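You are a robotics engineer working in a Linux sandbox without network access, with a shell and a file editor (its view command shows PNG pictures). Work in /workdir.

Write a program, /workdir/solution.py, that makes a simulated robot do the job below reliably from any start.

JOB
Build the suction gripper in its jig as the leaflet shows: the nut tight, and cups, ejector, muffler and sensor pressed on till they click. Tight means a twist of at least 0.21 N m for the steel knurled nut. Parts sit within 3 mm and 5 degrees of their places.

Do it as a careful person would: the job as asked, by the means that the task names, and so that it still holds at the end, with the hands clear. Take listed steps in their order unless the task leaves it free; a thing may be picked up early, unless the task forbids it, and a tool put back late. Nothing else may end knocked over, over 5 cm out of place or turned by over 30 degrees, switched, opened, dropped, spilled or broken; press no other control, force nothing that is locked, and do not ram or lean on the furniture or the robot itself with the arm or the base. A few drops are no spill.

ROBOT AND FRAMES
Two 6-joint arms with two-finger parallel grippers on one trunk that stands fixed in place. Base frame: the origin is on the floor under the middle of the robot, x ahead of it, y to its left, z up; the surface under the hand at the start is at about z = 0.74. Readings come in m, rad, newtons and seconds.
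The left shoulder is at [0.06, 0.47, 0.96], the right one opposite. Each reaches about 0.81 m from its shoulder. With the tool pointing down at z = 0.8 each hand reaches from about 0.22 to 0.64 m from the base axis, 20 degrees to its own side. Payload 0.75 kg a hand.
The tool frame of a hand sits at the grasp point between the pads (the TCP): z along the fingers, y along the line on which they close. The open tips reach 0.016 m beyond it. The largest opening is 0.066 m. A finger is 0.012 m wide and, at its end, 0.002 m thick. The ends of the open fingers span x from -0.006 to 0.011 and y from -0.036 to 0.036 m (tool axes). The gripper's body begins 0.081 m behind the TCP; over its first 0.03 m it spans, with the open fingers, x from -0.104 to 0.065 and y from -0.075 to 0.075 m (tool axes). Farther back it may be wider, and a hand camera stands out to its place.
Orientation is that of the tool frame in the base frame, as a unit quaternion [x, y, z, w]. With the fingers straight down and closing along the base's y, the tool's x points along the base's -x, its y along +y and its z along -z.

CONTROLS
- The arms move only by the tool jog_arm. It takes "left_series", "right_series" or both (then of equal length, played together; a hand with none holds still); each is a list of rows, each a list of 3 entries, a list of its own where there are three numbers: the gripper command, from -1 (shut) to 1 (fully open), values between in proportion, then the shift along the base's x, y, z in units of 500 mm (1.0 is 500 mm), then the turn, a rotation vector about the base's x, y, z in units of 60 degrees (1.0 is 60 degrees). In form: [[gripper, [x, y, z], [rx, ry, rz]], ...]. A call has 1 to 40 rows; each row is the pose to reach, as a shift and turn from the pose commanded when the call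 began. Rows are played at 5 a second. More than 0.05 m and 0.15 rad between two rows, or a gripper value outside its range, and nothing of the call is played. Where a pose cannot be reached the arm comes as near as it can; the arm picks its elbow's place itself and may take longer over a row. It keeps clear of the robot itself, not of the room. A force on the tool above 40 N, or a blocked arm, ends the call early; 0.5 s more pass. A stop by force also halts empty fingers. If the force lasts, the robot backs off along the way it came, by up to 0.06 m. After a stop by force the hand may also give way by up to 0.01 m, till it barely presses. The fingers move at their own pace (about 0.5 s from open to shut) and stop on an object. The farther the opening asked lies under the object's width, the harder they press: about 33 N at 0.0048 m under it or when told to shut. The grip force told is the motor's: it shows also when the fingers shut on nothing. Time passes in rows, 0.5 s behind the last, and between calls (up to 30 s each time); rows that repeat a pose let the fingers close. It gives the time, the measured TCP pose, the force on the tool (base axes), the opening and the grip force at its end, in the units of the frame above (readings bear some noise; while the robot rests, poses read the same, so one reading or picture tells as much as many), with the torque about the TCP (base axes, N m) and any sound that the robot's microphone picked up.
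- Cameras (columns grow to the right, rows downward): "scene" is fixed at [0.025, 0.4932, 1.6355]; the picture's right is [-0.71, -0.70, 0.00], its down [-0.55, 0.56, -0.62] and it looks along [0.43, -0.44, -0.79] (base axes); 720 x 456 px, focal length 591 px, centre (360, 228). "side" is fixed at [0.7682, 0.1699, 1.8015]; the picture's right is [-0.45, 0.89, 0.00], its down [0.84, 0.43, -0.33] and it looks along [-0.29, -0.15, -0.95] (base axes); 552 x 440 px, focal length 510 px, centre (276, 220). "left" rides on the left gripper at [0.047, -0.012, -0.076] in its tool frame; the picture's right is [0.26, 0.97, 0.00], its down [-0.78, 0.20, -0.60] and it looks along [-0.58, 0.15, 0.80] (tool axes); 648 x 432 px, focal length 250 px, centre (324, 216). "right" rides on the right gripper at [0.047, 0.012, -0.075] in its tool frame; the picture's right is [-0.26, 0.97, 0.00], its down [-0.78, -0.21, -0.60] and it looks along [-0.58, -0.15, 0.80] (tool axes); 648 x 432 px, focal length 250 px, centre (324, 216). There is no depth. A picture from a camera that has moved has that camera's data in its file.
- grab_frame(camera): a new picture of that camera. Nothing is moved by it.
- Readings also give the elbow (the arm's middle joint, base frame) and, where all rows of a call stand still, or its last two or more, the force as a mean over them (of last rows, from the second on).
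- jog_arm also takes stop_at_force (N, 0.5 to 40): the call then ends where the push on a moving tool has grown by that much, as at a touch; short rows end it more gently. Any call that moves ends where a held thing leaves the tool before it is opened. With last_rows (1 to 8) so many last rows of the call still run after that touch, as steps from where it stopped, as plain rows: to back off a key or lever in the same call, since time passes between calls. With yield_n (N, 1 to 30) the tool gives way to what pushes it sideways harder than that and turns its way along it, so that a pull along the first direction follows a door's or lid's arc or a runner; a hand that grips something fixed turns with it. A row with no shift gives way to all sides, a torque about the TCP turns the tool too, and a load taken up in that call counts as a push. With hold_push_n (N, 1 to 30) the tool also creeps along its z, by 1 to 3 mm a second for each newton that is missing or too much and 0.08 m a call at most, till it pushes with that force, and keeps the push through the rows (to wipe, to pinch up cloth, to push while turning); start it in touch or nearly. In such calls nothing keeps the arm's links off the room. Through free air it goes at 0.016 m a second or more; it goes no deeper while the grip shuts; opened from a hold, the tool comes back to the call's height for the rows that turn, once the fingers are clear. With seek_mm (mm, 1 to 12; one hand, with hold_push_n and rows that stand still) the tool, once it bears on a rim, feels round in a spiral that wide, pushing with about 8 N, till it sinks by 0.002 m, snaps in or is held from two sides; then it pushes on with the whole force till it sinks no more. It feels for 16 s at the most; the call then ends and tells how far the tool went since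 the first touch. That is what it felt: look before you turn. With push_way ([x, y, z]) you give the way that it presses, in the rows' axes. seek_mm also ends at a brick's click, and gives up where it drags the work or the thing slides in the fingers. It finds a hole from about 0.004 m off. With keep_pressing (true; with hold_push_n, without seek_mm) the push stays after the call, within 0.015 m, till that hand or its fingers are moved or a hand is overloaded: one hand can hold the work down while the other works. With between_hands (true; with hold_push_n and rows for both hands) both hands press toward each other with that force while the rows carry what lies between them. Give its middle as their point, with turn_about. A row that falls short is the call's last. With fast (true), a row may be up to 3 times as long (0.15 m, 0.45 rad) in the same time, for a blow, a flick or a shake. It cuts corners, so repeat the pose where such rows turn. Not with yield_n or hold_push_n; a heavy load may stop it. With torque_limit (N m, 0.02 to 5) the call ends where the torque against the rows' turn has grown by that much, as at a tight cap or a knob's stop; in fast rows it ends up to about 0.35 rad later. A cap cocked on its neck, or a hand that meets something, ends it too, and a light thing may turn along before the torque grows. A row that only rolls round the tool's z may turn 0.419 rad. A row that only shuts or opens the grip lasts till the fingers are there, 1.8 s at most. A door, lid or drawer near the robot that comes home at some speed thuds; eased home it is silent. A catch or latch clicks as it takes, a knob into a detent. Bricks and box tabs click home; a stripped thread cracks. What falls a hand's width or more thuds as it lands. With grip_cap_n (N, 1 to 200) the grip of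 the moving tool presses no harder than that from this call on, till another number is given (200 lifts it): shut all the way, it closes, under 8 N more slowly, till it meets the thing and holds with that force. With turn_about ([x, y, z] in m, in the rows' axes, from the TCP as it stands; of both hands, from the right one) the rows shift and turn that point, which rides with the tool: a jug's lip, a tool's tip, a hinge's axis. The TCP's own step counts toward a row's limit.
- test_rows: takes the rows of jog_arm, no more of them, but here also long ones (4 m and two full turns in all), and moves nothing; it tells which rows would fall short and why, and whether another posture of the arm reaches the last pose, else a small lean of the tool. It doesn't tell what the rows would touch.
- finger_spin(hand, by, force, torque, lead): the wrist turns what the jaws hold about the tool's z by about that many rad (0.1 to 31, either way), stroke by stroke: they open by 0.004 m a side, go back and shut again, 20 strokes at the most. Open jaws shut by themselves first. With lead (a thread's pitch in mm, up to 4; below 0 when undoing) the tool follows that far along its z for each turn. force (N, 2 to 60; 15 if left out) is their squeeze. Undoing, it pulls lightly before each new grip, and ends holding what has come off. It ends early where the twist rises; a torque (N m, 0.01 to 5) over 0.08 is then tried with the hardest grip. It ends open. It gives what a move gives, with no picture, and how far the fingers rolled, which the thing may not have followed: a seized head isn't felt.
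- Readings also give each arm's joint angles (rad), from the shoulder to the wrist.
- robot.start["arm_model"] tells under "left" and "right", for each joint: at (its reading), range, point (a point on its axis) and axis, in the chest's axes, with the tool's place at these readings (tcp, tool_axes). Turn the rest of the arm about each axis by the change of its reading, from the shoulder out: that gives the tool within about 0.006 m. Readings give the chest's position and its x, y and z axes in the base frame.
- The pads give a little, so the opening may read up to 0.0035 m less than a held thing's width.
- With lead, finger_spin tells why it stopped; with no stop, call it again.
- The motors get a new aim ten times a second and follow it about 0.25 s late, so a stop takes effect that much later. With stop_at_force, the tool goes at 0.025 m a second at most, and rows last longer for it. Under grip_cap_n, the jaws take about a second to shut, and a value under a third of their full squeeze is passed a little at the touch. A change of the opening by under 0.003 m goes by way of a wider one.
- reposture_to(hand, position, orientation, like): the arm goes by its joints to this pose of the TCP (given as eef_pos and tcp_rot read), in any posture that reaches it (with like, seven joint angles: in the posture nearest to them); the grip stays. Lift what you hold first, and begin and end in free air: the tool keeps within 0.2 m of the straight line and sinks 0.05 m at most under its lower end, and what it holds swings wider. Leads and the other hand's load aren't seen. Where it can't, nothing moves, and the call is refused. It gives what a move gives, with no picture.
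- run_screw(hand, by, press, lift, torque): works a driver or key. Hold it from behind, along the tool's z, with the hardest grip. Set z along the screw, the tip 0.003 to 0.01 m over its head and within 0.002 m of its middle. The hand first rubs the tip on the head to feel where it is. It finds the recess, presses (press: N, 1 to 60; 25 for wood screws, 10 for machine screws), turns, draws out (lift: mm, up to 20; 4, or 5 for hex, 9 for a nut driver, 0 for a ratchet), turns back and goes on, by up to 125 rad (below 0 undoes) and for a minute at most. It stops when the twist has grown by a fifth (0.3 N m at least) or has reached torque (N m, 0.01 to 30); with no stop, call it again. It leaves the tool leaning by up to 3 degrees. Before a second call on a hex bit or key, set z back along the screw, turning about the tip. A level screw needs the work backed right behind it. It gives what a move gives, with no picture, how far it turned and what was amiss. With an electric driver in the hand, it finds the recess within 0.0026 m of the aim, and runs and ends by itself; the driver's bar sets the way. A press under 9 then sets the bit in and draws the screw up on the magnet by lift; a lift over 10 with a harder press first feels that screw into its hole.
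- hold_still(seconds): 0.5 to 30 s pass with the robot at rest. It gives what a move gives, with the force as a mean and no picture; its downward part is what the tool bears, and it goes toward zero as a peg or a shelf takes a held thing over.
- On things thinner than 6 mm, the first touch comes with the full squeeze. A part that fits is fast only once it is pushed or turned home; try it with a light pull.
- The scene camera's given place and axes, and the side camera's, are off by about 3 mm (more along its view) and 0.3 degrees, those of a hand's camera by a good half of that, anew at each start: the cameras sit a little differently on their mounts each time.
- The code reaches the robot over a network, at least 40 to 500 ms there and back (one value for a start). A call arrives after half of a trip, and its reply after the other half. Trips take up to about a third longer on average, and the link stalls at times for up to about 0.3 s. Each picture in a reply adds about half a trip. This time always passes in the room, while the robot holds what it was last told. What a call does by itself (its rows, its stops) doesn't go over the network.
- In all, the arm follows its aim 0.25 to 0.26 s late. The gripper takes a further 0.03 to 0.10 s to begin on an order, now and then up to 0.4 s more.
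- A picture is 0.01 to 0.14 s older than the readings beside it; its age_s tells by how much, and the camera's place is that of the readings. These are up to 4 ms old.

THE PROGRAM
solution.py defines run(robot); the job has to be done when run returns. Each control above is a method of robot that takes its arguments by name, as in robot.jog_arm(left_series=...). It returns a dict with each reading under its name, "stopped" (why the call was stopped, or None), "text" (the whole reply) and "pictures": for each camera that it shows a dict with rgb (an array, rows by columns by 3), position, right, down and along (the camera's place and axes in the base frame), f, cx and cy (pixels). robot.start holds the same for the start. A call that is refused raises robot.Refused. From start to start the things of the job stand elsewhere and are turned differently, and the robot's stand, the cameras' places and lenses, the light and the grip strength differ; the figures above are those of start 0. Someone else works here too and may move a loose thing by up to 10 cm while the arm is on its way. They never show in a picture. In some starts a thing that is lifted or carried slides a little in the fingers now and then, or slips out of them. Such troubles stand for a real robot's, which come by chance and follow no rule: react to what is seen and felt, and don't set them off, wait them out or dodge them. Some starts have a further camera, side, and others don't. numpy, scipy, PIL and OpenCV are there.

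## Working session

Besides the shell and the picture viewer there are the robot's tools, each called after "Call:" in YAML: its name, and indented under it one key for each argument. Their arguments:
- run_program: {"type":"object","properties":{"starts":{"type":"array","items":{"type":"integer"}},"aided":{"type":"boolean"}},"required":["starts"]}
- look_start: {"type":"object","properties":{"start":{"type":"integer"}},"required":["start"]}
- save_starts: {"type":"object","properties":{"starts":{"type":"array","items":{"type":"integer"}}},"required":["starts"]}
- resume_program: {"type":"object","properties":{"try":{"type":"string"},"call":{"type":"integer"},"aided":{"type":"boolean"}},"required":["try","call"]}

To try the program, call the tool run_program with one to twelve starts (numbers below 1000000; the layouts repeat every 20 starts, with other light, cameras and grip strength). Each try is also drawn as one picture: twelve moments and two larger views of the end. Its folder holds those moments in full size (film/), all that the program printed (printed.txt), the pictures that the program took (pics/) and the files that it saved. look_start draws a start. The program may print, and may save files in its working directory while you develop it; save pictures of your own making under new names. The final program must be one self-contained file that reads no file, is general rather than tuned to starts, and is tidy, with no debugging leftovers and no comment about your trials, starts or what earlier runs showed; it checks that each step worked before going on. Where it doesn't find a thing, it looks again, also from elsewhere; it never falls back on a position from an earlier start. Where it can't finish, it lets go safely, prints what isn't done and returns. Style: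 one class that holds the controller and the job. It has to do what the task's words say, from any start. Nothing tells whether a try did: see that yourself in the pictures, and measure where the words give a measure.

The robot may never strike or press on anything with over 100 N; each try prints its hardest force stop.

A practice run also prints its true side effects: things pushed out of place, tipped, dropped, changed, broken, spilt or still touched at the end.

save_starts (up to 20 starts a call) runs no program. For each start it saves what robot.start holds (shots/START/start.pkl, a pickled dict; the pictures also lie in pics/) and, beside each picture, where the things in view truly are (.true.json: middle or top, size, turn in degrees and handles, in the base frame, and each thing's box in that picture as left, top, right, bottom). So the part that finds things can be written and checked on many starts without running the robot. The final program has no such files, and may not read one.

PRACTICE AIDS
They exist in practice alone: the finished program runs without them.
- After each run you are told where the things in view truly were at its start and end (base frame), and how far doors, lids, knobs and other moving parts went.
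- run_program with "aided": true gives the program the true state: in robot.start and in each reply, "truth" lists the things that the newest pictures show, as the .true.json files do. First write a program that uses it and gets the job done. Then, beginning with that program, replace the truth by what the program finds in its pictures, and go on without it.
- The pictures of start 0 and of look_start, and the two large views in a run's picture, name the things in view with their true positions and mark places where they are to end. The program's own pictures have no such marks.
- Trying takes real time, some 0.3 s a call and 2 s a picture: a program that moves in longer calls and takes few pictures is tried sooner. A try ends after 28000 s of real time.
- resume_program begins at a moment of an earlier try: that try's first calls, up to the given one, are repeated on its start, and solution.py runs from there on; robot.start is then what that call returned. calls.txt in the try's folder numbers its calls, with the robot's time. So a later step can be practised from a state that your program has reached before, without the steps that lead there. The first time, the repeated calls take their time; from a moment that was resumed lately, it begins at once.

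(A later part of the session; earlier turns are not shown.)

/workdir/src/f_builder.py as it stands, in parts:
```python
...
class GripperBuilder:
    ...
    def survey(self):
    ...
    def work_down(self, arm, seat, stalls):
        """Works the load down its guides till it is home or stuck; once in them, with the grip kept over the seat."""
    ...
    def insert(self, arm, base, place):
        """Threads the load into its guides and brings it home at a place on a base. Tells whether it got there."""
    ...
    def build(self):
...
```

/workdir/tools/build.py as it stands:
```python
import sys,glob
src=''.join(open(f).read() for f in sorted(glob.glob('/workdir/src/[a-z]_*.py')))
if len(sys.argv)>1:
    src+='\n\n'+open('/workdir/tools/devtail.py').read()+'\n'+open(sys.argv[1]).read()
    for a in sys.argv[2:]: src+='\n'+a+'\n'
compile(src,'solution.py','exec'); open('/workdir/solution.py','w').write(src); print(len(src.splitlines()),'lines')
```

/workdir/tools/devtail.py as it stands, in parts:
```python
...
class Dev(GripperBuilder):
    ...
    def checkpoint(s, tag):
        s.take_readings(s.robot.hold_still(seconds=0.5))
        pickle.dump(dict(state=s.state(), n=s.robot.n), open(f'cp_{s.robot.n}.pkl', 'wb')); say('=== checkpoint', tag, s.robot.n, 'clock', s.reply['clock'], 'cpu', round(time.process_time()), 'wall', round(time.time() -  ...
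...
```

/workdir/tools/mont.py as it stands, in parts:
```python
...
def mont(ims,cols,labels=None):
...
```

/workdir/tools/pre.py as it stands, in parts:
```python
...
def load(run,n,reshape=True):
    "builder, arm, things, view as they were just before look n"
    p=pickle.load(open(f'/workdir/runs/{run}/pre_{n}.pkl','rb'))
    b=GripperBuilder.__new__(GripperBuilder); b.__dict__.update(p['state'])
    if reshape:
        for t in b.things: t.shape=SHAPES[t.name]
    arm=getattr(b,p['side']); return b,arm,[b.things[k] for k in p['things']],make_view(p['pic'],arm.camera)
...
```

View /workdir/runs/039_start213/film.png

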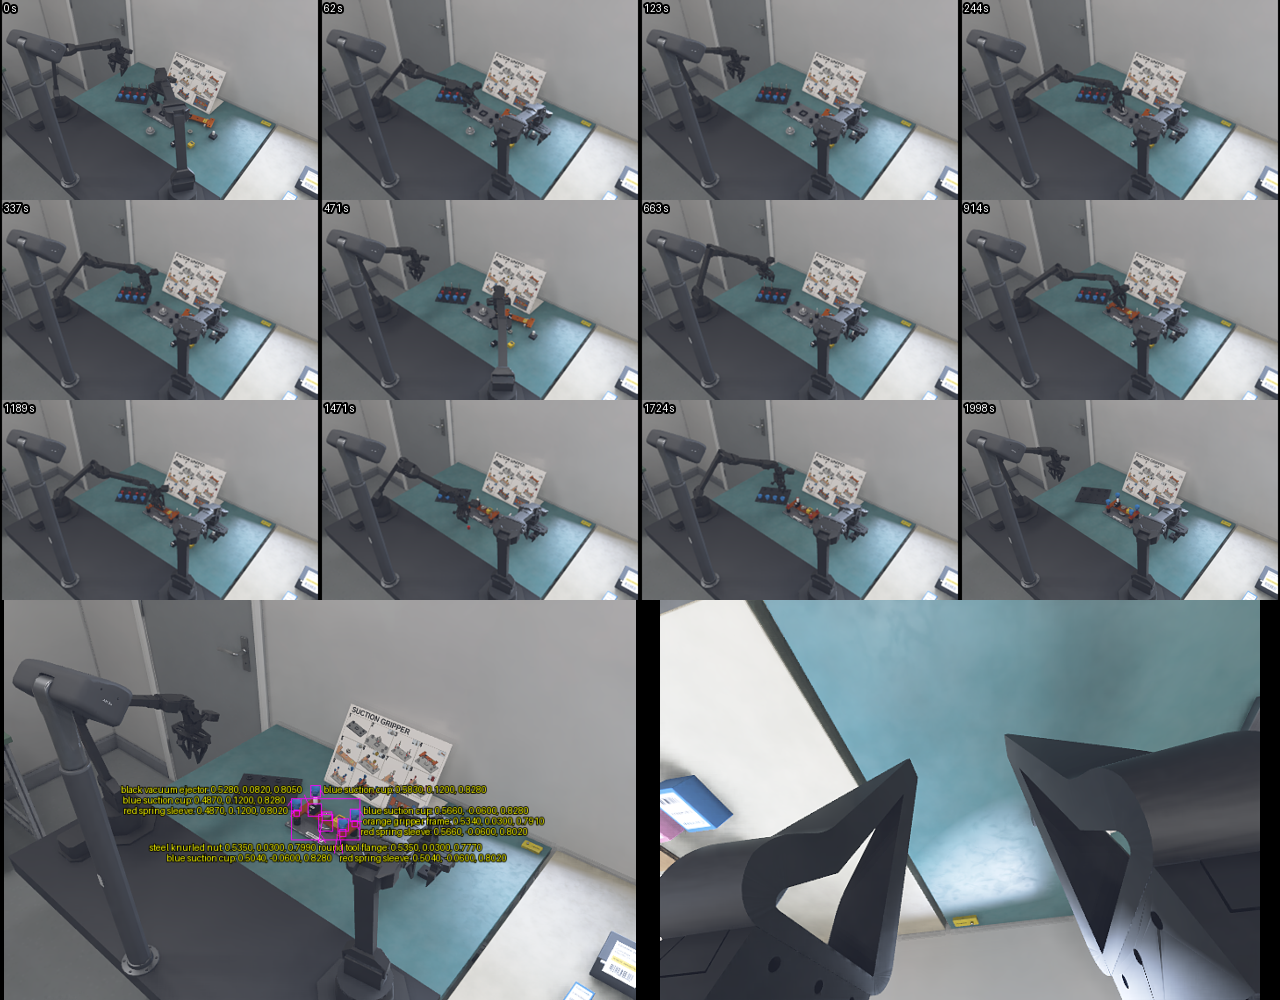

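```bash
cd /workdir && head -30 runs/039_start213/calls.txt | cut -c1-250; ls runs/039_start213/pics | wc -l; ls runs/039_start213/pics | head -8; cat runs/039_start213/printed.txt
```

```text
1 0.8 s reposture_to
2 5.6 s jog_arm
3 7.0 s jog_arm
4 7.2 s grab_frame
5 8.7 s jog_arm
6 8.8 s grab_frame
7 9.7 s reposture_to
8 14.7 s jog_arm
9 16.1 s jog_arm
10 16.2 s grab_frame
11 17.7 s jog_arm
12 17.8 s grab_frame
13 21.1 s jog_arm
14 28.0 s jog_arm
15 28.1 s grab_frame
16 52.7 s jog_arm
17 52.8 s grab_frame
18 56.8 s jog_arm
19 56.9 s grab_frame
20 62.2 s jog_arm
21 62.3 s grab_frame
22 67.6 s jog_arm
23 72.7 s jog_arm
24 72.8 s grab_frame
25 76.4 s jog_arm
26 76.5 s grab_frame
27 81.4 s jog_arm
28 81.5 s grab_frame
29 85.2 s jog_arm
30 85.3 s grab_frame
514
000_left.json
000_left.png
000_right.json
000_right.png
000_scene.json
000_scene.png
000_side.json
000_side.png
Built: the nut withstood 0.43 N m and 7 catches hold.
```

```bash
cd /workdir && for s in 212 213 214 215 216 217 218 219 220 221 222 223; do echo -n "$s: "; awk '{print $0}' runs/039_start$s/calls.txt | grep -o "jog_arm\|grab_frame\|reposture_to\|hold_still" | sort | uniq -c | tr '\n' ' '; echo; done; grep -n reposture runs/039_start213/calls.txt | cut -c1-200
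```

```text
212:     237 grab_frame     588 jog_arm       2 reposture_to 
213:     253 grab_frame     645 jog_arm       4 reposture_to 
214:     253 grab_frame     588 jog_arm       2 reposture_to 
215:     236 grab_frame     564 jog_arm       2 reposture_to 
216:     246 grab_frame     595 jog_arm       2 reposture_to 
217:     243 grab_frame     581 jog_arm       2 reposture_to 
218:     238 grab_frame     601 jog_arm       2 reposture_to 
219:     257 grab_frame     612 jog_arm       2 reposture_to 
220:     249 grab_frame     613 jog_arm       2 reposture_to 
221:     254 grab_frame     606 jog_arm       2 reposture_to 
222:     256 grab_frame     628 jog_arm       2 reposture_to 
223:     248 grab_frame     612 jog_arm       2 reposture_to 
1:1 0.8 s reposture_to
7:7 9.7 s reposture_to
97:97 283.4 s reposture_to
190:190 523.3 s reposture_to
```

```bash
cd /workdir && sed -n 55,200p runs/039_start213/calls.txt | awk '{printf "%s:%s%s ", $1, $2, ($4=="jog_arm"?"":"("substr($4,1,4)")")} END{print ""}' | fold -w 200; ls runs/039_start213/pics | grep png | head -70 | tr '\n' ' '; cat runs/039_start213/pics/$(ls runs/039_start213/pics | grep json | sed -n 10p); cat tools/mont.py
```

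```text
55:192.2 56:192.3(grab) 57:197.9 58:200.5 59:200.7(grab) 60:204.7 61:204.8(grab) 62:208.2 63:212.8 64:217.5 65:217.6(grab) 66:220.4 67:220.5(grab) 68:223.4 69:225.4 70:227.9 71:230.3 72:232.7 73:237.4
 74:242.0 75:244.2 76:244.3(grab) 77:246.3 78:247.8 79:250.4 80:250.5(grab) 81:253.7 82:257.5 83:259.3 84:259.5(grab) 85:262.5 86:262.6(grab) 87:265.6 88:268.2 89:268.3(grab) 90:271.4 91:273.4 92:274.
8 93:274.9(grab) 94:278.1 95:279.8 96:282.5 97:283.4(repo) 98:286.4 99:286.5(grab) 100:298.7 101:298.8(grab) 102:303.7 103:303.8(grab) 104:319.6 105:319.7(grab) 106:322.5 107:322.6(grab) 108:325.8 109
:325.9(grab) 110:328.4 111:330.4 112:331.8 113:331.9(grab) 114:334.7 115:336.7 116:340.5 117:342.6 118:342.6(grab) 119:345.5 120:348.1 121:349.4 122:350.8 123:353.4 124:353.5(grab) 125:356.6 126:361.9
 127:366.9 128:367.0(grab) 129:369.9 130:370.1(grab) 131:373.2 132:373.4(grab) 133:375.3 134:375.4(grab) 135:378.4 136:381.4 137:381.5(grab) 138:385.2 139:385.3(grab) 140:388.3 141:390.4 142:392.4 143
:394.4 144:397.2 145:401.9 146:404.7 147:407.3 148:412.0 149:416.6 150:416.7(grab) 151:419.6 152:419.7(grab) 153:422.7 154:424.3 155:425.8 156:427.6 157:431.5 158:436.1 159:439.0 160:440.5 161:445.1 1
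62:447.9 163:449.3 164:452.4 165:454.0 166:458.7 167:460.0 168:464.7 169:466.2 170:470.8 171:473.6 172:475.2 173:479.8 174:482.7 175:484.1 176:488.8 177:490.2 178:494.9 179:497.7 180:499.3 181:503.9 1
82:506.4 183:509.2 184:511.8 185:516.4 186:517.7 187:517.8(grab) 188:520.7 189:522.4 190:523.3(repo) 191:527.1 192:529.1 193:529.3(grab) 194:532.3 195:534.7 196:535.8 197:537.2 198:539.8 199:539.9(gra
b) 200:543.9 
000_left.png 000_right.png 000_scene.png 000_side.png 005_left.png 007_left.png 012_right.png 014_right.png 019_left.png 022_left.png 024_left.png 027_left.png 032_right.png 034_right.png 037_right.png 039_right.png 042_right.png 045_right.png 049_left.png 052_left.png 054_left.png 056_left.png 061_left.png 067_right.png 069_right.png 072_right.png 075_left.png 078_left.png 083_left.png 085_left.png 096_left.png 100_left.png 105_left.png 107_left.png 110_left.png 115_left.png 122_left.png 124_left.png 127_left.png 129_left.png 132_left.png 134_left.png 138_left.png 144_left.png 150_left.png 155_right.png 157_right.png 159_right.png 161_right.png 165_right.png 167_right.png 179_right.png 182_right.png 220_right.png 227_right.png 233_right.png 235_right.png 237_right.png 240_right.png 242_right.png 244_right.png 246_right.png 250_right.png 252_right.png 255_right.png 260_right.png 264_left.png 266_left.png 269_left.png 271_left.png {"position": [0.4389, 0.1129, 1.0018], "right": [0.4859, 0.8724, -0.0528], "down": [0.5979, -0.2878, 0.7481], "along": [0.6374, -0.3951, -0.6615], "f": 250.3, "cx": 324.0, "cy": 216.0, "age_s": 0.092}import sys,pickle,numpy as np,cv2
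def mont(ims,cols,labels=None):
    h=max(i.shape[0] for i in ims); w=max(i.shape[1] for i in ims)
    rows=(len(ims)+cols-1)//cols
    out=np.zeros((rows*h,cols*w,3),np.uint8)
    for k,i in enumerate(ims):
        i=np.ascontiguousarray(i).copy()
        if labels: cv2.putText(i,str(labels[k]),(4,16),0,0.55,(0,255,255),2)
        out[k//cols*h:k//cols*h+i.shape[0],k%cols*w:k%cols*w+i.shape[1]]=i
    return out
```

```bash
cd /workdir && python3 - <<'EOF'
import sys,cv2,json,numpy as np
sys.path.insert(0,'tools')
from mont import mont
d='runs/039_start213/pics/'
names=['096_left','100_left','105_left','107_left','110_left','165_right','167_right','179_right','182_right','220_right','227_right','233_right']
ims=[cv2.resize(cv2.imread(d+n+'.png')[::-1,::-1],None,fx=.75,fy=.75) for n in names]
cv2.imwrite('v/f213.png',mont(ims,3,names))
for n in names: print(n,json.load(open(d+n+'.json'))['position'])
EOF
```

```text
096_left [0.4856, 0.091, 0.8394]
100_left [0.4815, 0.1013, 0.8872]
105_left [0.5552, 0.2772, 0.8995]
107_left [0.5675, 0.2786, 0.85]
110_left [0.5739, 0.2776, 0.8285]
165_right [0.4901, -0.1124, 0.88]
167_right [0.5063, -0.093, 0.8736]
179_right [0.5036, -0.0967, 0.8535]
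182_right [0.5036, -0.0944, 0.8601]
220_right [0.5086, -0.0916, 0.8688]
227_right [0.3252, -0.1191, 0.8816]
233_right [0.3365, -0.1097, 0.9044]
```

View /workdir/v/f213.png

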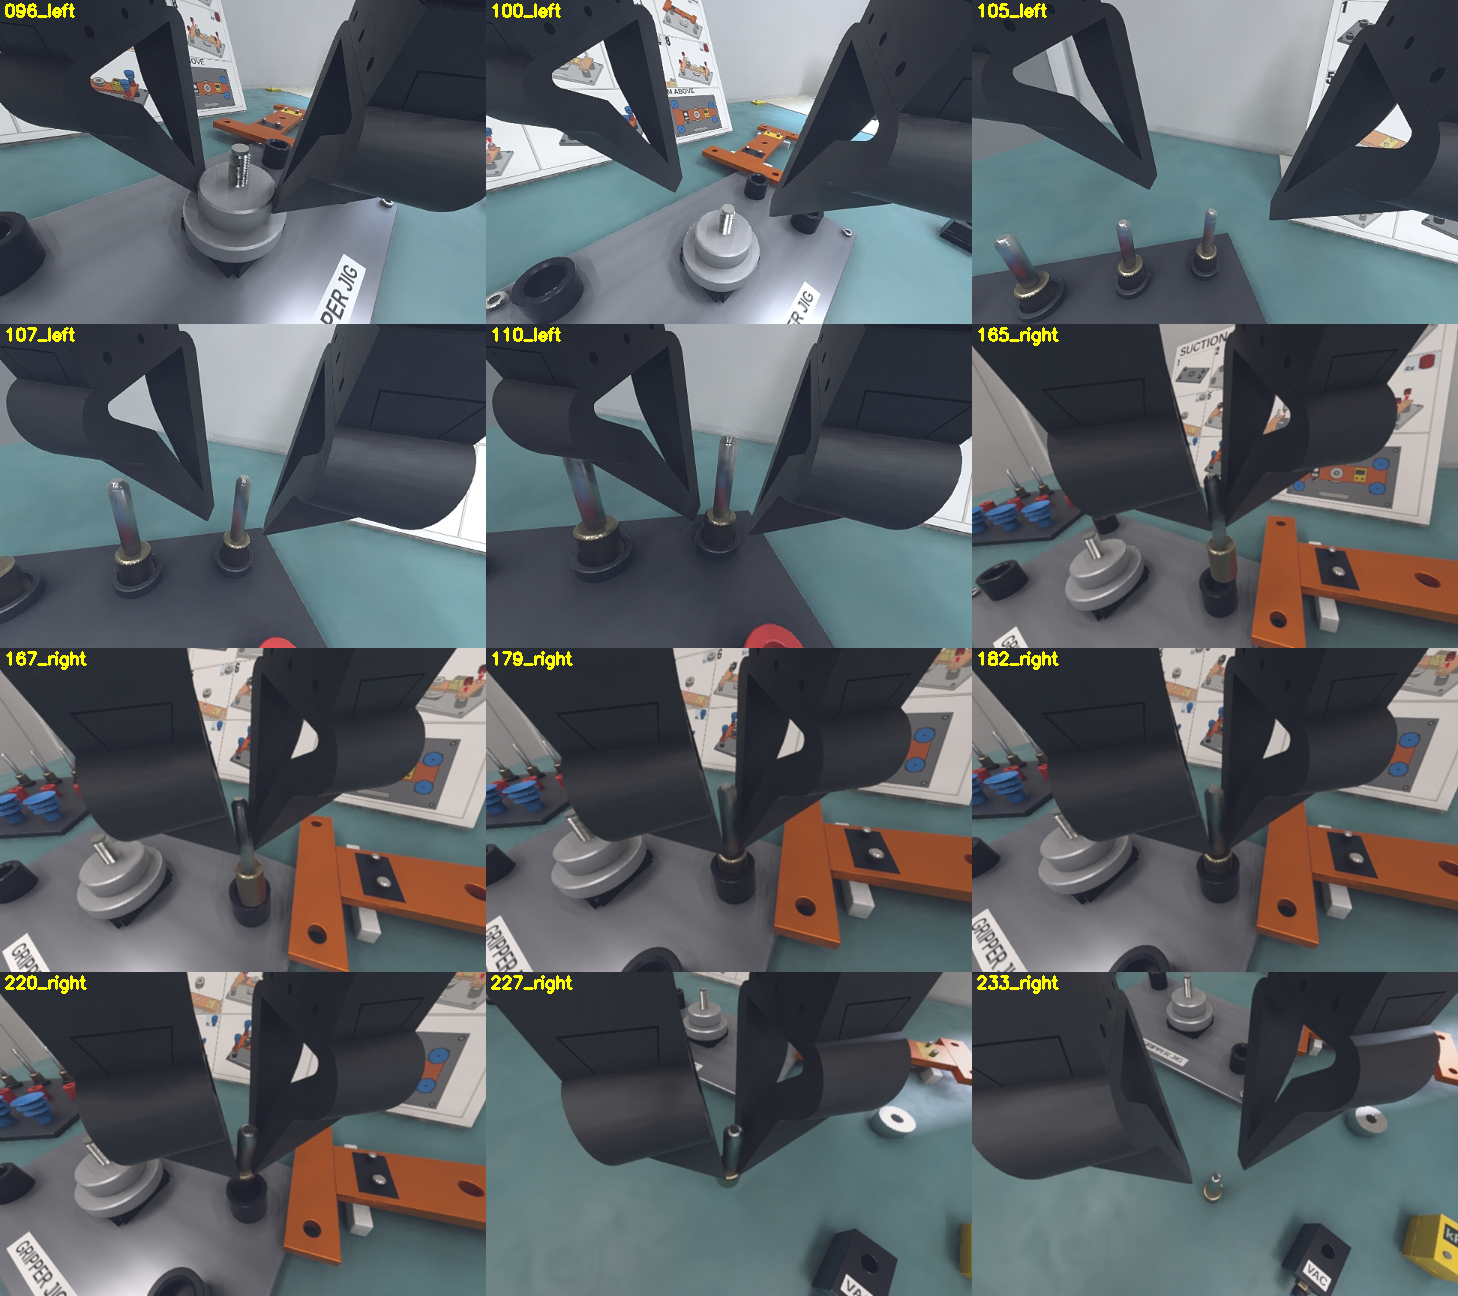

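```bash
cd /workdir && python3 - <<'EOF'
import sys,cv2,json,numpy as np
sys.path.insert(0,'tools')
from mont import mont
d='runs/039_start213/pics/'
names=['150_left','155_right','157_right','159_right','161_right','165_right','167_right','179_right','182_right','220_right','227_right','233_right']
ims=[]
for n in names:
    im=cv2.imread(d+n+'.png')[::-1,::-1]
    ims.append(cv2.resize(np.clip(im[140:400,230:430].astype(float)*1.6,0,255).astype(np.uint8),None,fx=1.7,fy=1.7,interpolation=cv2.INTER_CUBIC))
cv2.imwrite('v/f213.png',mont(ims,4,names))
EOF
sed -n 1,200p src/d_shapes.py | grep -n -i -A4 '"stem"\|"sleeve"\|"cup"\|"muffler"\|"flange"' | head -60
```

```text
73:    "flange": (turned([(9, 28), (19, 28), (20, 27), (20, 20), (33, 20), (34, 19)], "alloy")
74-               + turned([(34, 4.7), (52.3, 4.7), (54, 3.9)], "steel")),
75:    "stem": (turned([(0, 7.2), (1, 8), (21, 8), (22, 7)], "brass")
76-             + turned([(22, 3.95), (59.3, 3.95), (62, 2.2)], "steel")),
77-    "nut": (turned([(0, 9), (3.5, 9)], "hole", rims=False) + turned([(3.55, 15.9), (14.8, 15.9)], "steel")
78-            + disc(5.35, 14.8, "hole") + disc(9, 0.05, "steel") + disc(5.35, 0, "hole")),
79:    "muffler": (turned([(0, 3), (1.2, 3.85), (12, 3.85), (12, 7.6), (17.4, 7.6)], "black")
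80-                + turned([(17.4, 7.5), (39.8, 7.5), (42.1, 6.1)], "steel")),
81:    "sleeve": turned([(0, 8.85), (19.6, 8.85)], "red") + disc(4.4, 19.6, "hole") + disc(4.4, 0, "hole"),
82:    "cup": (turned([(0, 8.4), (13, 8.4), (15.9, 14), (18, 10), (23.9, 15), (26.4, 10), (31, 15.6), (32, 15.6)], "blue")
83-            + disc(4.2, 0, "hole")),
84-}
85-BOSS = [block((-14.6, 14.6), (-14.6, 14.6), (0, 8), "alloy")]
86-
```

View /workdir/v/f213.png

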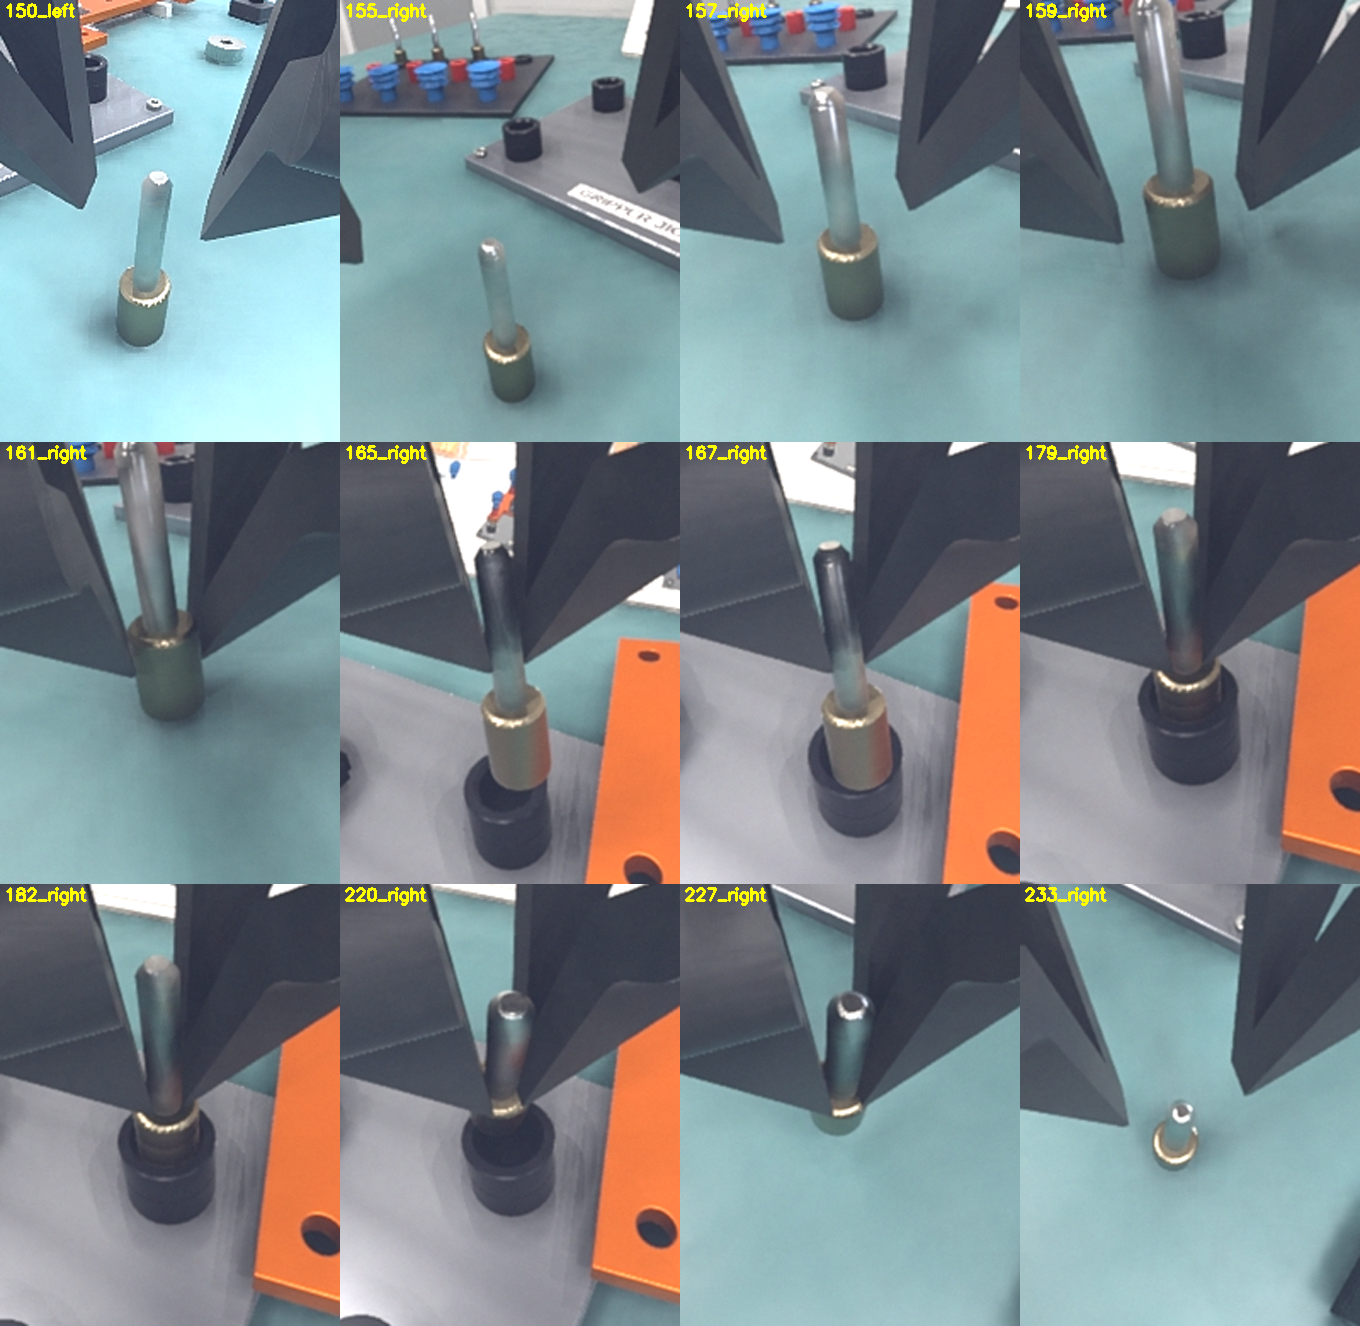

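```bash
cd /workdir
cat > exp14.py <<'EOF'
class Enough(Exception): pass
def job(b):
    step=Dev.do_step; survey=Dev.survey; k=[0]
    def do_step(s,*a):
        step(s,*a); k[0]+=1; s.todo=k[0]+1; s.checkpoint(f'{k[0]}')
        if k[0]>=STEPS: raise Enough
    def do_survey(s): survey(s); s.todo=1; s.checkpoint('0')
    Dev.do_step=do_step; Dev.survey=do_survey
    try: b.build()
    except Enough: pass
    print('steps',k[0],'catches',b.catches)
STEPS=5
EOF
python3 tools/build.py exp14.py "WALL=6000"; sed -n 1,200p src/c_vision.py
```

```text
2205 lines


# ---------------------------------------------------------------- convex solids, given in mm

COLOURS = {
    "mat": (62, 90, 90), "plate": (100, 100, 106), "black": (26, 26, 32), "tray": (56, 54, 58),
    "orange": (160, 76, 38), "red": (140, 40, 45), "blue": (50, 95, 150), "yellow": (165, 140, 50),
    "white": (200, 200, 195), "alloy": (118, 118, 118), "steel": (110, 110, 110), "hole": (40, 40, 40),
    "room": (120, 130, 130), "finger": (40, 40, 45), "brass": (125, 112, 90),
}
STUFF = {name: k for k, name in enumerate(COLOURS)}
RGB = np.array(list(COLOURS.values()), float)
VIVID = np.isin(list(COLOURS), ["orange", "red", "blue", "yellow"])
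FICKLE = np.isin(list(COLOURS), ["steel", "brass", "hole", "room"])


def solid(corners, stuff, points=(), steps=(), lathe=None):
    """A convex solid with samples of its sharp edges; a turned one also has an outline that moves with the view."""
    corners = np.asarray(corners, float) * MM
    planes = np.unique(ConvexHull(corners).equations.round(7), axis=0)
    middle = (corners.min(0) + corners.max(0)) / 2
    return SimpleNamespace(planes=planes, corners=corners, middle=middle, stuff=STUFF[stuff], lathe=lathe,
                           radius=np.linalg.norm(corners - middle, axis=1).max(),
                           points=np.reshape(points, (-1, 3)) * MM, steps=np.reshape(steps, (-1, 3)) * MM)


def block(x, y, z, stuff, foot=True):
    """A box between the given limits. A thin one is a mark; it and one without a foot show only their top."""
    ring = [(x[0], y[0]), (x[1], y[0]), (x[1], y[1]), (x[0], y[1])]
    low, high = ([np.array([*c, level], float) for c in ring] for level in z)
    lines = [(high[k], high[k - 1]) for k in range(4)]
    if foot and z[1] - z[0] > 1:
        lines += [(low[k], low[k - 1]) for k in range(4)] + list(zip(low, high))
    points, steps = [], []
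    for a, b in lines:
        count = int(np.ceil(np.linalg.norm(b - a) ** 0.75 - 1e-6))
        points += [a + (b - a) * (k + 0.5) / count for k in range(count)]
        steps += [(b - a) / count] * count
    return solid(low + high, stuff, points, steps)


def turned(profile, stuff, at=(0, 0), rims=True):
    """Solids turned about z from a profile of (height, radius) pairs."""
    solids = []
    for (z0, r0), (z1, r1) in zip(profile, profile[1:]):
        if z1 <= z0:
            continue
        angles = np.arange(24) * np.pi / 12
        corners = [(at[0] + r * np.cos(a), at[1] + r * np.sin(a), z) for z, r in ((z0, r0), (z1, r1)) for a in angles]
        points, steps = [], []
        for z, r in ([(z0, r0), (z1, r1)] if z1 - z0 > 0.5 else [(z1, r1)]) if rims else []:
            count = 8 * int(np.ceil(r ** 0.6 + 0.3))
            for a in (np.arange(count) + 0.5) * 2 * np.pi / count:
                points.append((at[0] + r * np.cos(a), at[1] + r * np.sin(a), z))
                steps.append(np.array([-np.sin(a), np.cos(a), 0]) * 2 * np.pi * r / count)
        lathe = np.array([*at, z0, r0, z1, r1]) * MM if z1 - z0 > 0.9 else None
        solids.append(solid(corners, stuff, points, steps, lathe))
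    return solids


def disc(radius, z, stuff, at=(0, 0)):
    """A round mark or the mouth of a hole, on a face at height z."""
    return turned([(z - 0.1, radius), (z + 0.1, radius)], stuff, at)


def outline(lathe, eye):
    """Samples of the two lines along which a cone's side turns away from the eye."""
    x, y, z0, r0, z1, r1 = lathe
    across = np.hypot(eye[0] - x, eye[1] - y) + 1e-9
    ratio = (r0 + (r1 - r0) * (eye[2] - z0) / (z1 - z0)) / across
    if abs(ratio) >= 1:
        return np.zeros((0, 3)), np.zeros((0, 3))
    count = int(np.ceil((z1 - z0) / (1.2 * MM) - 1e-6))
    points, steps = [], []
    for angle in np.arctan2(eye[1] - y, eye[0] - x) + np.arccos(ratio) * np.array([1, -1]):
        a = np.array([x + r0 * np.cos(angle), y + r0 * np.sin(angle), z0])
        b = np.array([x + r1 * np.cos(angle), y + r1 * np.sin(angle), z1])
        points.append(a + (b - a) * ((np.arange(count) + 0.5) / count)[:, None])
        steps.append(np.tile((b - a) / count, (count, 1)))
    return np.vstack(points), np.vstack(steps)


# ---------------------------------------------------------------- bodies and views

def body(shape, T, cov=None, parent=None, name=""):
    """Solids at a pose T in their parent's axes (or the room's), which is uncertain by cov in their own."""
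    return SimpleNamespace(shape=shape, T=T, cov=cov, parent=parent, name=name)


def placed(thing):
    return thing.T if thing.parent is None else placed(thing.parent) @ thing.T


def rides_on(thing, other):
    return thing is not None and (thing is other or rides_on(thing.parent, other))


def make_view(picture, camera):
    image = picture["rgb"].astype(np.float32)
    return SimpleNamespace(image=image, camera=camera, f=picture["f"], likeness=None,
                           centre=np.array([picture["cx"], picture["cy"]]) - 0.5,
                           light=cv2.GaussianBlur(image.mean(2), (0, 0), 3.0) + 0.25 * float(image.mean()))


def project(view, points):
    local = moved(inverse(placed(view.camera)), points)
    depth = np.maximum(local[..., 2:], 1e-4)
    return view.centre + view.f * local[..., :2] / depth, depth[..., 0]


def sight_lines(view, pixels):
    local = np.c_[(np.reshape(pixels, (-1, 2)) - view.centre) / view.f, np.ones(np.size(pixels) // 2)]
    return unit(local) @ placed(view.camera)[:3, :3].T


def inside(view, pixels, margin=4):
    height, width = view.image.shape[:2]
    return np.all((pixels > margin) & (pixels < [width - 1 - margin, height - 1 - margin]), axis=-1)


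def sample(image, pixels):
    grid = pixels.astype(np.float32)
    grid = grid if grid.ndim == 3 else grid[:, None]
    values = cv2.remap(image, grid, None, cv2.INTER_LINEAR, borderMode=cv2.BORDER_REPLICATE)
    return values if pixels.ndim == 3 else values[:, 0]


def cast(eye, lines, bodies):
    """Distance, stuff and surface normal of what each sight line meets first. Upright brass mirrors the bench and
    looks like steel."""
    depth, normal = np.full(len(lines), np.inf), np.tile(UP, (len(lines), 1))
    near_mat = (lines[:, 2] < 0) & (np.hypot(lines[:, 0], lines[:, 1]) * (eye[2] - 0.74) < -0.22 * lines[:, 2])
    stuff = np.where(near_mat | (lines[:, 2] < -0.5), STUFF["mat"], STUFF["room"])
    for thing in bodies:
        T = placed(thing)
        origin, local = moved(inverse(T), eye), lines @ T[:3, :3]
        for part in thing.shape:
            offset = part.middle - origin
            near = np.flatnonzero(offset @ offset - (local @ offset) ** 2 < part.radius ** 2)
            if len(near) == 0:
                continue
            slope = local[near] @ part.planes[:, :3].T
            reach = -(part.planes[:, :3] @ origin + part.planes[:, 3]) / np.where(slope == 0, 1e-12, slope)
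            entries = np.where(slope < 0, reach, -np.inf)
            entry = entries.max(1)
            hit = (entry > 0) & (entry < np.where(slope >= 0, reach, np.inf).min(1)) & (entry < depth[near])
            depth[near[hit]] = entry[hit]
            stuff[near[hit]] = STUFF["steel"] if part.stuff == STUFF["brass"] and T[2, 2] > 0.6 else part.stuff
            normal[near[hit]] = part.planes[entries[hit].argmax(1), :3] @ T[:3, :3].T
    return depth, stuff, normal


def edge_pixels(view, edges):
    """Where the edge samples lie in the room and in the picture, their normals there, and their lengths."""
    points, ends = np.empty((2, len(edges.points), 3))
    for k, thing in enumerate(edges.bodies):
        own, T = edges.owner == k, placed(thing)
        points[own], ends[own] = moved(T, edges.points[own]), moved(T, edges.points[own] + 0.1 * edges.steps[own])
    pixels = project(view, points)[0]
    along = (project(view, ends)[0] - pixels) * 10
    return points, pixels, unit(along)[:, ::-1] * [1, -1], np.linalg.norm(along, axis=1)


def evenly(weights, count):
    """So many indices, each drawn in proportion to its weight."""
    return np.searchsorted(np.cumsum(weights), (np.arange(count) + 0.5) / count * np.sum(weights))


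def keep_edges(edges, chosen):
    for key, value in vars(edges).items():
        if isinstance(value, np.ndarray):
            setattr(edges, key, value[chosen])


def visible_edges(view, bodies, others):
    """The edges of the bodies that should show, each with the change of colour to expect across it."""
    eye = placed(view.camera)[:3, 3]
    found = []
    for k, thing in enumerate(bodies):
        local_eye = moved(inverse(placed(thing)), eye)
        for part in thing.shape:
            found.append((part.points, part.steps, k))
            if part.lathe is not None:
                found.append((*outline(part.lathe, local_eye), k))
    edges = SimpleNamespace(bodies=bodies, points=np.vstack([f[0] for f in found]),
                            steps=np.vstack([f[1] for f in found]),
                            owner=np.concatenate([np.full(len(f[0]), f[2]) for f in found]))
    points, pixels, _, _ = edge_pixels(view, edges)
    keep_edges(edges, inside(view, pixels) & (project(view, points)[1] > 0.02))
    scene = list(bodies) + [b for b in others if not any(b is own for own in bodies)]
    points = edge_pixels(view, edges)[0]
    keep_edges(edges, cast(eye, unit(points - eye), scene)[0] > np.linalg.norm(points - eye, axis=1) - 0.8 * MM)
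    points, pixels, normals, lengths = edge_pixels(view, edges)
    sides = [cast(eye, sight_lines(view, pixels + side * normals), scene) for side in (-0.9, 0.9, -2.5, 2.5)]
    (depth_a, a, normal_a), (depth_b, b, normal_b) = sides[:2]
    crease = (np.sum(normal_a * normal_b, 1) < 0.8) | (np.abs(np.minimum(depth_a, 9) - np.minimum(depth_b, 9)) > 0.012)
    change = RGB[b] - RGB[a]
    vivid = VIVID[a] | VIVID[b]
    change -= change.mean(1, keepdims=True) * np.where(vivid | (np.abs(change.mean(1)) < 42), 0.92, 0.0)[:, None]
    grey_pair = ~vivid & (np.ptp(change, axis=1) < 10) & (np.abs(change.mean(1)) < 10)
```

Call:
run_program:
  starts: [213]
  aided: true

```text
start 213: the program ran to its end; ended at 463 s after 194 calls; force stops 0; side effects: none; picture: runs/040_start213/film.png
truly, at the start (base frame, m): round tool flange middle [0.352, -0.017, 0.767], turned -84.0 degrees; orange gripper frame middle [0.632, -0.178, 0.761], turned -77.0 degrees; steel cup stem middle [0.572, 0.434, 0.779], turned -60.0 degrees; red spring sleeve middle [0.52, 0.404, 0.758], turned -60.0 degrees; steel cup stem middle [0.599, 0.386, 0.779], turned -60.0 degrees; red spring sleeve middle [0.547, 0.356, 0.758], turned -60.0 degrees; steel cup stem middle [0.627, 0.339, 0.779], turned -60.0 degrees; red spring sleeve middle [0.575, 0.309, 0.758], turned -60.0 degrees; steel cup stem middle [0.654, 0.291, 0.779], turned -60.0 degrees; red spring sleeve middle [0.602, 0.261, 0.758], turned -60.0 degrees; blue suction cup middle [0.468, 0.374, 0.764], turned -60.0 degrees; blue suction cup middle [0.495, 0.326, 0.764], turned -60.0 degrees; blue suction cup middle [0.523, 0.279, 0.764], turned -60.0 degrees; blue suction cup middle [0.55, 0.231, 0.764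], turned -60.0 degrees; steel knurled nut middle [0.51, -0.206, 0.747], turned -92.0 degrees; black vacuum ejector middle [0.36, -0.192, 0.752], turned -99.0 degrees
truly, at the end (base frame, m): round tool flange middle [0.535, 0.03, 0.777], turned -90.0 degrees; orange gripper frame middle [0.632, -0.178, 0.761], turned -77.0 degrees; steel cup stem middle [0.487, 0.12, 0.793], turned -105.0 degrees; red spring sleeve middle [0.517, 0.404, 0.758], turned -60.0 degrees; steel cup stem middle [0.583, 0.12, 0.793], turned -90.0 degrees; red spring sleeve middle [0.545, 0.356, 0.758], turned -60.0 degrees; steel cup stem middle [0.504, -0.06, 0.793], turned -105.0 degrees; red spring sleeve middle [0.573, 0.309, 0.758], turned -60.0 degrees; steel cup stem middle [0.566, -0.06, 0.793], turned -135.0 degrees; red spring sleeve middle [0.601, 0.261, 0.758], turned -60.0 degrees; blue suction cup middle [0.465, 0.373, 0.764], turned -60.0 degrees; blue suction cup middle [0.493, 0.326, 0.764], turned -60.0 degrees; blue suction cup middle [0.521, 0.278, 0.764], turned -60.0 degrees; blue suction cup middle [0.549, 0.231, 0.764], turned -60.0 degrees; steel knurled nut middle [0.51, -0.206, 0.747], turned -92.0 degrees; black vacuum ejector middle [0.36, -0.192, 0.752], turned -99.0 degrees
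steps 5 catches 0
calls 194
```

```bash
cd /workdir && grep -n "^route\|^note\|#" runs/040_start213/log.txt | cut -c1-200 | head -50; cat > solution.py <<'EOF'
def run(robot):
    print(robot.start["text"][:1500])
EOF
```

```text
44:route left flange 2.0 final tilt [25.99 26.  ] heading [-60.   -45.99] to [541.96  12.   750.  ] cpu 0.5
78:note insert flange left True tries 1 end [-0.2 -0.2  0.2] lean 0.9 call 66
83:note release flange True ('seen', 0.83, array([-0.3,  0.2,  0. , -0.2, -0.2, -0. ]))
85:route left stem 8.6 relay tilt [25.69 26.  ] heading [ -1.02 -60.  ] to [380.  -0. 740.] cpu 2.1
118:note set_down stem lean 0 ('seen', 0.51, array([ 0.9,  0. , -0. , -0. ,  0. ,  0. ])) true [380.    0.2 771. ] yaw -29.0 tilt 0 d [-0.43 -0.75  0.  ] call 94
119:route right stem 3.2 final tilt [30.01 30.  ] heading [59.98 44.01] to [571.39 -78.52 762.  ] cpu 0.8
145:note insert stem right True tries 1 end [-0.2 -0.3  0.1] lean 0.2 call 112
150:note release stem True ('seen', 0.68, array([ 0.1, -0.4, -1.2,  0.5,  2. , -0. ]))
152:route left stem 6.1 final tilt [33.73 34.  ] heading [ -1.29 -45.99] to [509.4  -77.45 762.  ] cpu 1.2
185:note insert stem left True tries 1 end [-0.3 -0.1 -0.2] lean 0.3 call 138
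190:note release stem True ('seen', 0.62, array([-0.2,  0. , -0.9, -0.3,  2.7,  0. ]))
192:route left stem 2.4 final tilt [25.94 26.  ] heading [ -1.22 -30.99] to [591.51 101.15 762.  ] cpu 0.6
225:note insert stem left True tries 1 end [-0.6  0.2 -0.1] lean 0.5 call 164
230:note release stem True ('seen', 0.67, array([-0. ,  0. , -1. , -0.5,  1.9, -0. ]))
232:route left stem 0.9 final tilt [ 9.96 10.  ] heading [ -1.19 -45.99] to [495.52 102.82 762.  ] cpu 0.4
264:note insert stem left True tries 1 end [-0.8  0.2 -0.5] lean 0.2 call 189
269:note release stem True ('seen', 0.55, array([ 0.3,  0.4, -1.3,  0. ,  0.7,  0. ]))
```

Call:
resume_program:
  try: "039_start213"
  call: 154
  aided: true

```text
start 213: the program ran to its end; ended at 424 s after 0 calls; force stops 1, the hardest at 40 N; side effects: cup stem is still touched; picture: runs/041_start213/film.png
truly, at the start (base frame, m): round tool flange middle [0.352, -0.017, 0.767], turned -84.0 degrees; orange gripper frame middle [0.632, -0.178, 0.761], turned -77.0 degrees; steel cup stem middle [0.572, 0.434, 0.779], turned -60.0 degrees; red spring sleeve middle [0.52, 0.404, 0.758], turned -60.0 degrees; steel cup stem middle [0.599, 0.386, 0.779], turned -60.0 degrees; red spring sleeve middle [0.547, 0.356, 0.758], turned -60.0 degrees; steel cup stem middle [0.627, 0.339, 0.779], turned -60.0 degrees; red spring sleeve middle [0.575, 0.309, 0.758], turned -60.0 degrees; steel cup stem middle [0.654, 0.291, 0.779], turned -60.0 degrees; red spring sleeve middle [0.602, 0.261, 0.758], turned -60.0 degrees; blue suction cup middle [0.468, 0.374, 0.764], turned -60.0 degrees; blue suction cup middle [0.495, 0.326, 0.764], turned -60.0 degrees; blue suction cup middle [0.523, 0.279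, 0.764], turned -60.0 degrees; blue suction cup middle [0.55, 0.231, 0.764], turned -60.0 degrees; steel knurled nut middle [0.51, -0.206, 0.747], turned -92.0 degrees; black vacuum ejector middle [0.36, -0.192, 0.752], turned -99.0 degrees
truly, at the end (base frame, m): round tool flange middle [0.535, 0.03, 0.777], turned -90.0 degrees; orange gripper frame middle [0.632, -0.178, 0.761], turned -77.0 degrees; steel cup stem middle [0.571, 0.434, 0.779], turned -60.0 degrees; red spring sleeve middle [0.519, 0.404, 0.758], turned -60.0 degrees; steel cup stem middle [0.598, 0.386, 0.779], turned -60.0 degrees; red spring sleeve middle [0.546, 0.357, 0.758], turned -60.0 degrees; steel cup stem middle [0.626, 0.339, 0.779], turned -60.0 degrees; red spring sleeve middle [0.574, 0.309, 0.758], turned -60.0 degrees; steel cup stem middle [0.564, -0.064, 0.829], turned -120.0 degrees; red spring sleeve middle [0.601, 0.261, 0.758], turned -60.0 degrees; blue suction cup middle [0.467, 0.375, 0.764], turned -60.0 degrees; blue suction cup middle [0.494, 0.327, 0.764], turned -60.0 degrees; blue suction cup middle [0.522, 0.279, 0.764], turned -60.0 degrees; blue suction cup middle [0.549, 0.231, 0.764], turned -60.0 degrees; steel knurled nut middle [0.51, -0.206, 0.747], turned -92.0 degrees; black vacuum ejector middle [0.36, -0.192, 0.752], turned -99.0 degrees
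clock: 424.3
left_eef_pos: [0.3499, 0.4461, 0.9517]
left_tcp_rot: [0.001, 0.999, -0.005, 0.032]
left_force: [0.3, 0.0, -0.1]
left_moment: [0.0, 0.01, 0.0]
left_opening: 0.0285
left_grasp_force: 0.0
left_joint angles: [0.077, -0.194, 0.0, 2.157, 0.007, 1.114, 0.072]
left_elbow: [0.0606, 0.4684, 1.2674]
right_eef_pos: [0.5635, -0.0549, 0.8393]
right_tcp_rot: [-0.393, 0.91, 0.04, 0.13]
right_force: [-16.1, -12.4, 0.7]
right_moment: [-0.24, 0.24, 0.02]
right_opening: 0.0068
right_grasp_force: 26.8
right_joint angles: [0.688, 1.161, 0.0, 0.387, 0.005, 1.321, -0.129]
right_elbow: [0.2902, -0.2792, 1.0242]
right joints allow a turn about the tool's z of: [3.142, -2.793]
chest position: [0.0001, -0.0, 0.9601]
chest axes: [[1.0, 0.0, 0.0], [0.0, 1.0, 0.0], [0.0, 0.0, 1.0]]
stops so far: 1, the hardest at 40 N
stopped in row 5 (right hand): the force on the tool passed its limit at 40 N (the readings are from after the stop); the commanded pose is now the measured one
```

```bash
cd /workdir && cp src_039/solution_final.txt solution.py
python3 - <<'EOF'
import pickle,glob,numpy as np
rows=[]
for f in glob.glob('runs/0[2-4]*/rec.pkl'):
    try: r=pickle.load(open(f,'rb'))
    except Exception as e: continue
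    if not isinstance(r,dict) or int(f[5:8])<25: continue
    for m in r['moves']:
        if len(m)<11: continue
        n,kind,side,q0,q,aim,extra,F,M,load,clock=m
        bend=q[2]-np.arctan2(.05955,.3); up=np.hypot(.05955,.3)
        reach=np.sqrt(up**2+.09+2*up*.3*np.cos(bend))
        rows.append((reach,np.linalg.norm(F),load or '-',f,n,side))
print(len(rows))
R=np.array([r[0] for r in rows]);F=np.array([r[1] for r in rows])
for a,b in zip([0,.5,.55,.565,.575,.58,.585,.59,.595,.6],[.5,.55,.565,.575,.58,.585,.59,.595,.6,.61]):
    k=(R>=a)&(R<b)
    if k.any(): print(a,b,k.sum(),'F median %.1f 95%% %.1f max %.1f'%(np.median(F[k]),np.percentile(F[k],95),F[k].max()))
for name in sorted({r[2] for r in rows}):
    x=np.array([r[0] for r in rows if r[2]==name]); print(name,len(x),np.percentile(x,[50,90,99,100]).round(4))
EOF
```

```text
9391
0 0.5 4066 F median 4.4 95% 10.1 max 21.5
0.5 0.55 3278 F median 7.7 95% 20.4 max 29.4
0.55 0.565 601 F median 8.9 95% 19.2 max 26.5
0.565 0.575 501 F median 18.9 95% 26.3 max 27.8
0.575 0.58 413 F median 22.2 95% 28.1 max 32.4
0.58 0.585 197 F median 18.7 95% 28.1 max 29.6
0.585 0.59 72 F median 12.6 95% 27.6 max 30.7
0.59 0.595 81 F median 16.6 95% 24.9 max 34.6
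0.595 0.6 80 F median 20.8 95% 27.9 max 29.6
0.6 0.61 102 F median 17.5 95% 27.5 max 32.1
- 6779 [0.4956 0.5743 0.5871 0.5956]
cup 222 [0.5142 0.5555 0.5718 0.574 ]
ejector 135 [0.5441 0.5566 0.5758 0.5843]
flange 622 [0.5541 0.6015 0.6042 0.6049]
frame 211 [0.5473 0.5598 0.5743 0.579 ]
muffler 145 [0.5141 0.5293 0.5337 0.5356]
nut 66 [0.52   0.5675 0.5762 0.5796]
sensor 146 [0.5807 0.5866 0.5879 0.5907]
sleeve 336 [0.5148 0.5543 0.5675 0.5703]
stem 729 [0.5123 0.5498 0.5737 0.5775]
```

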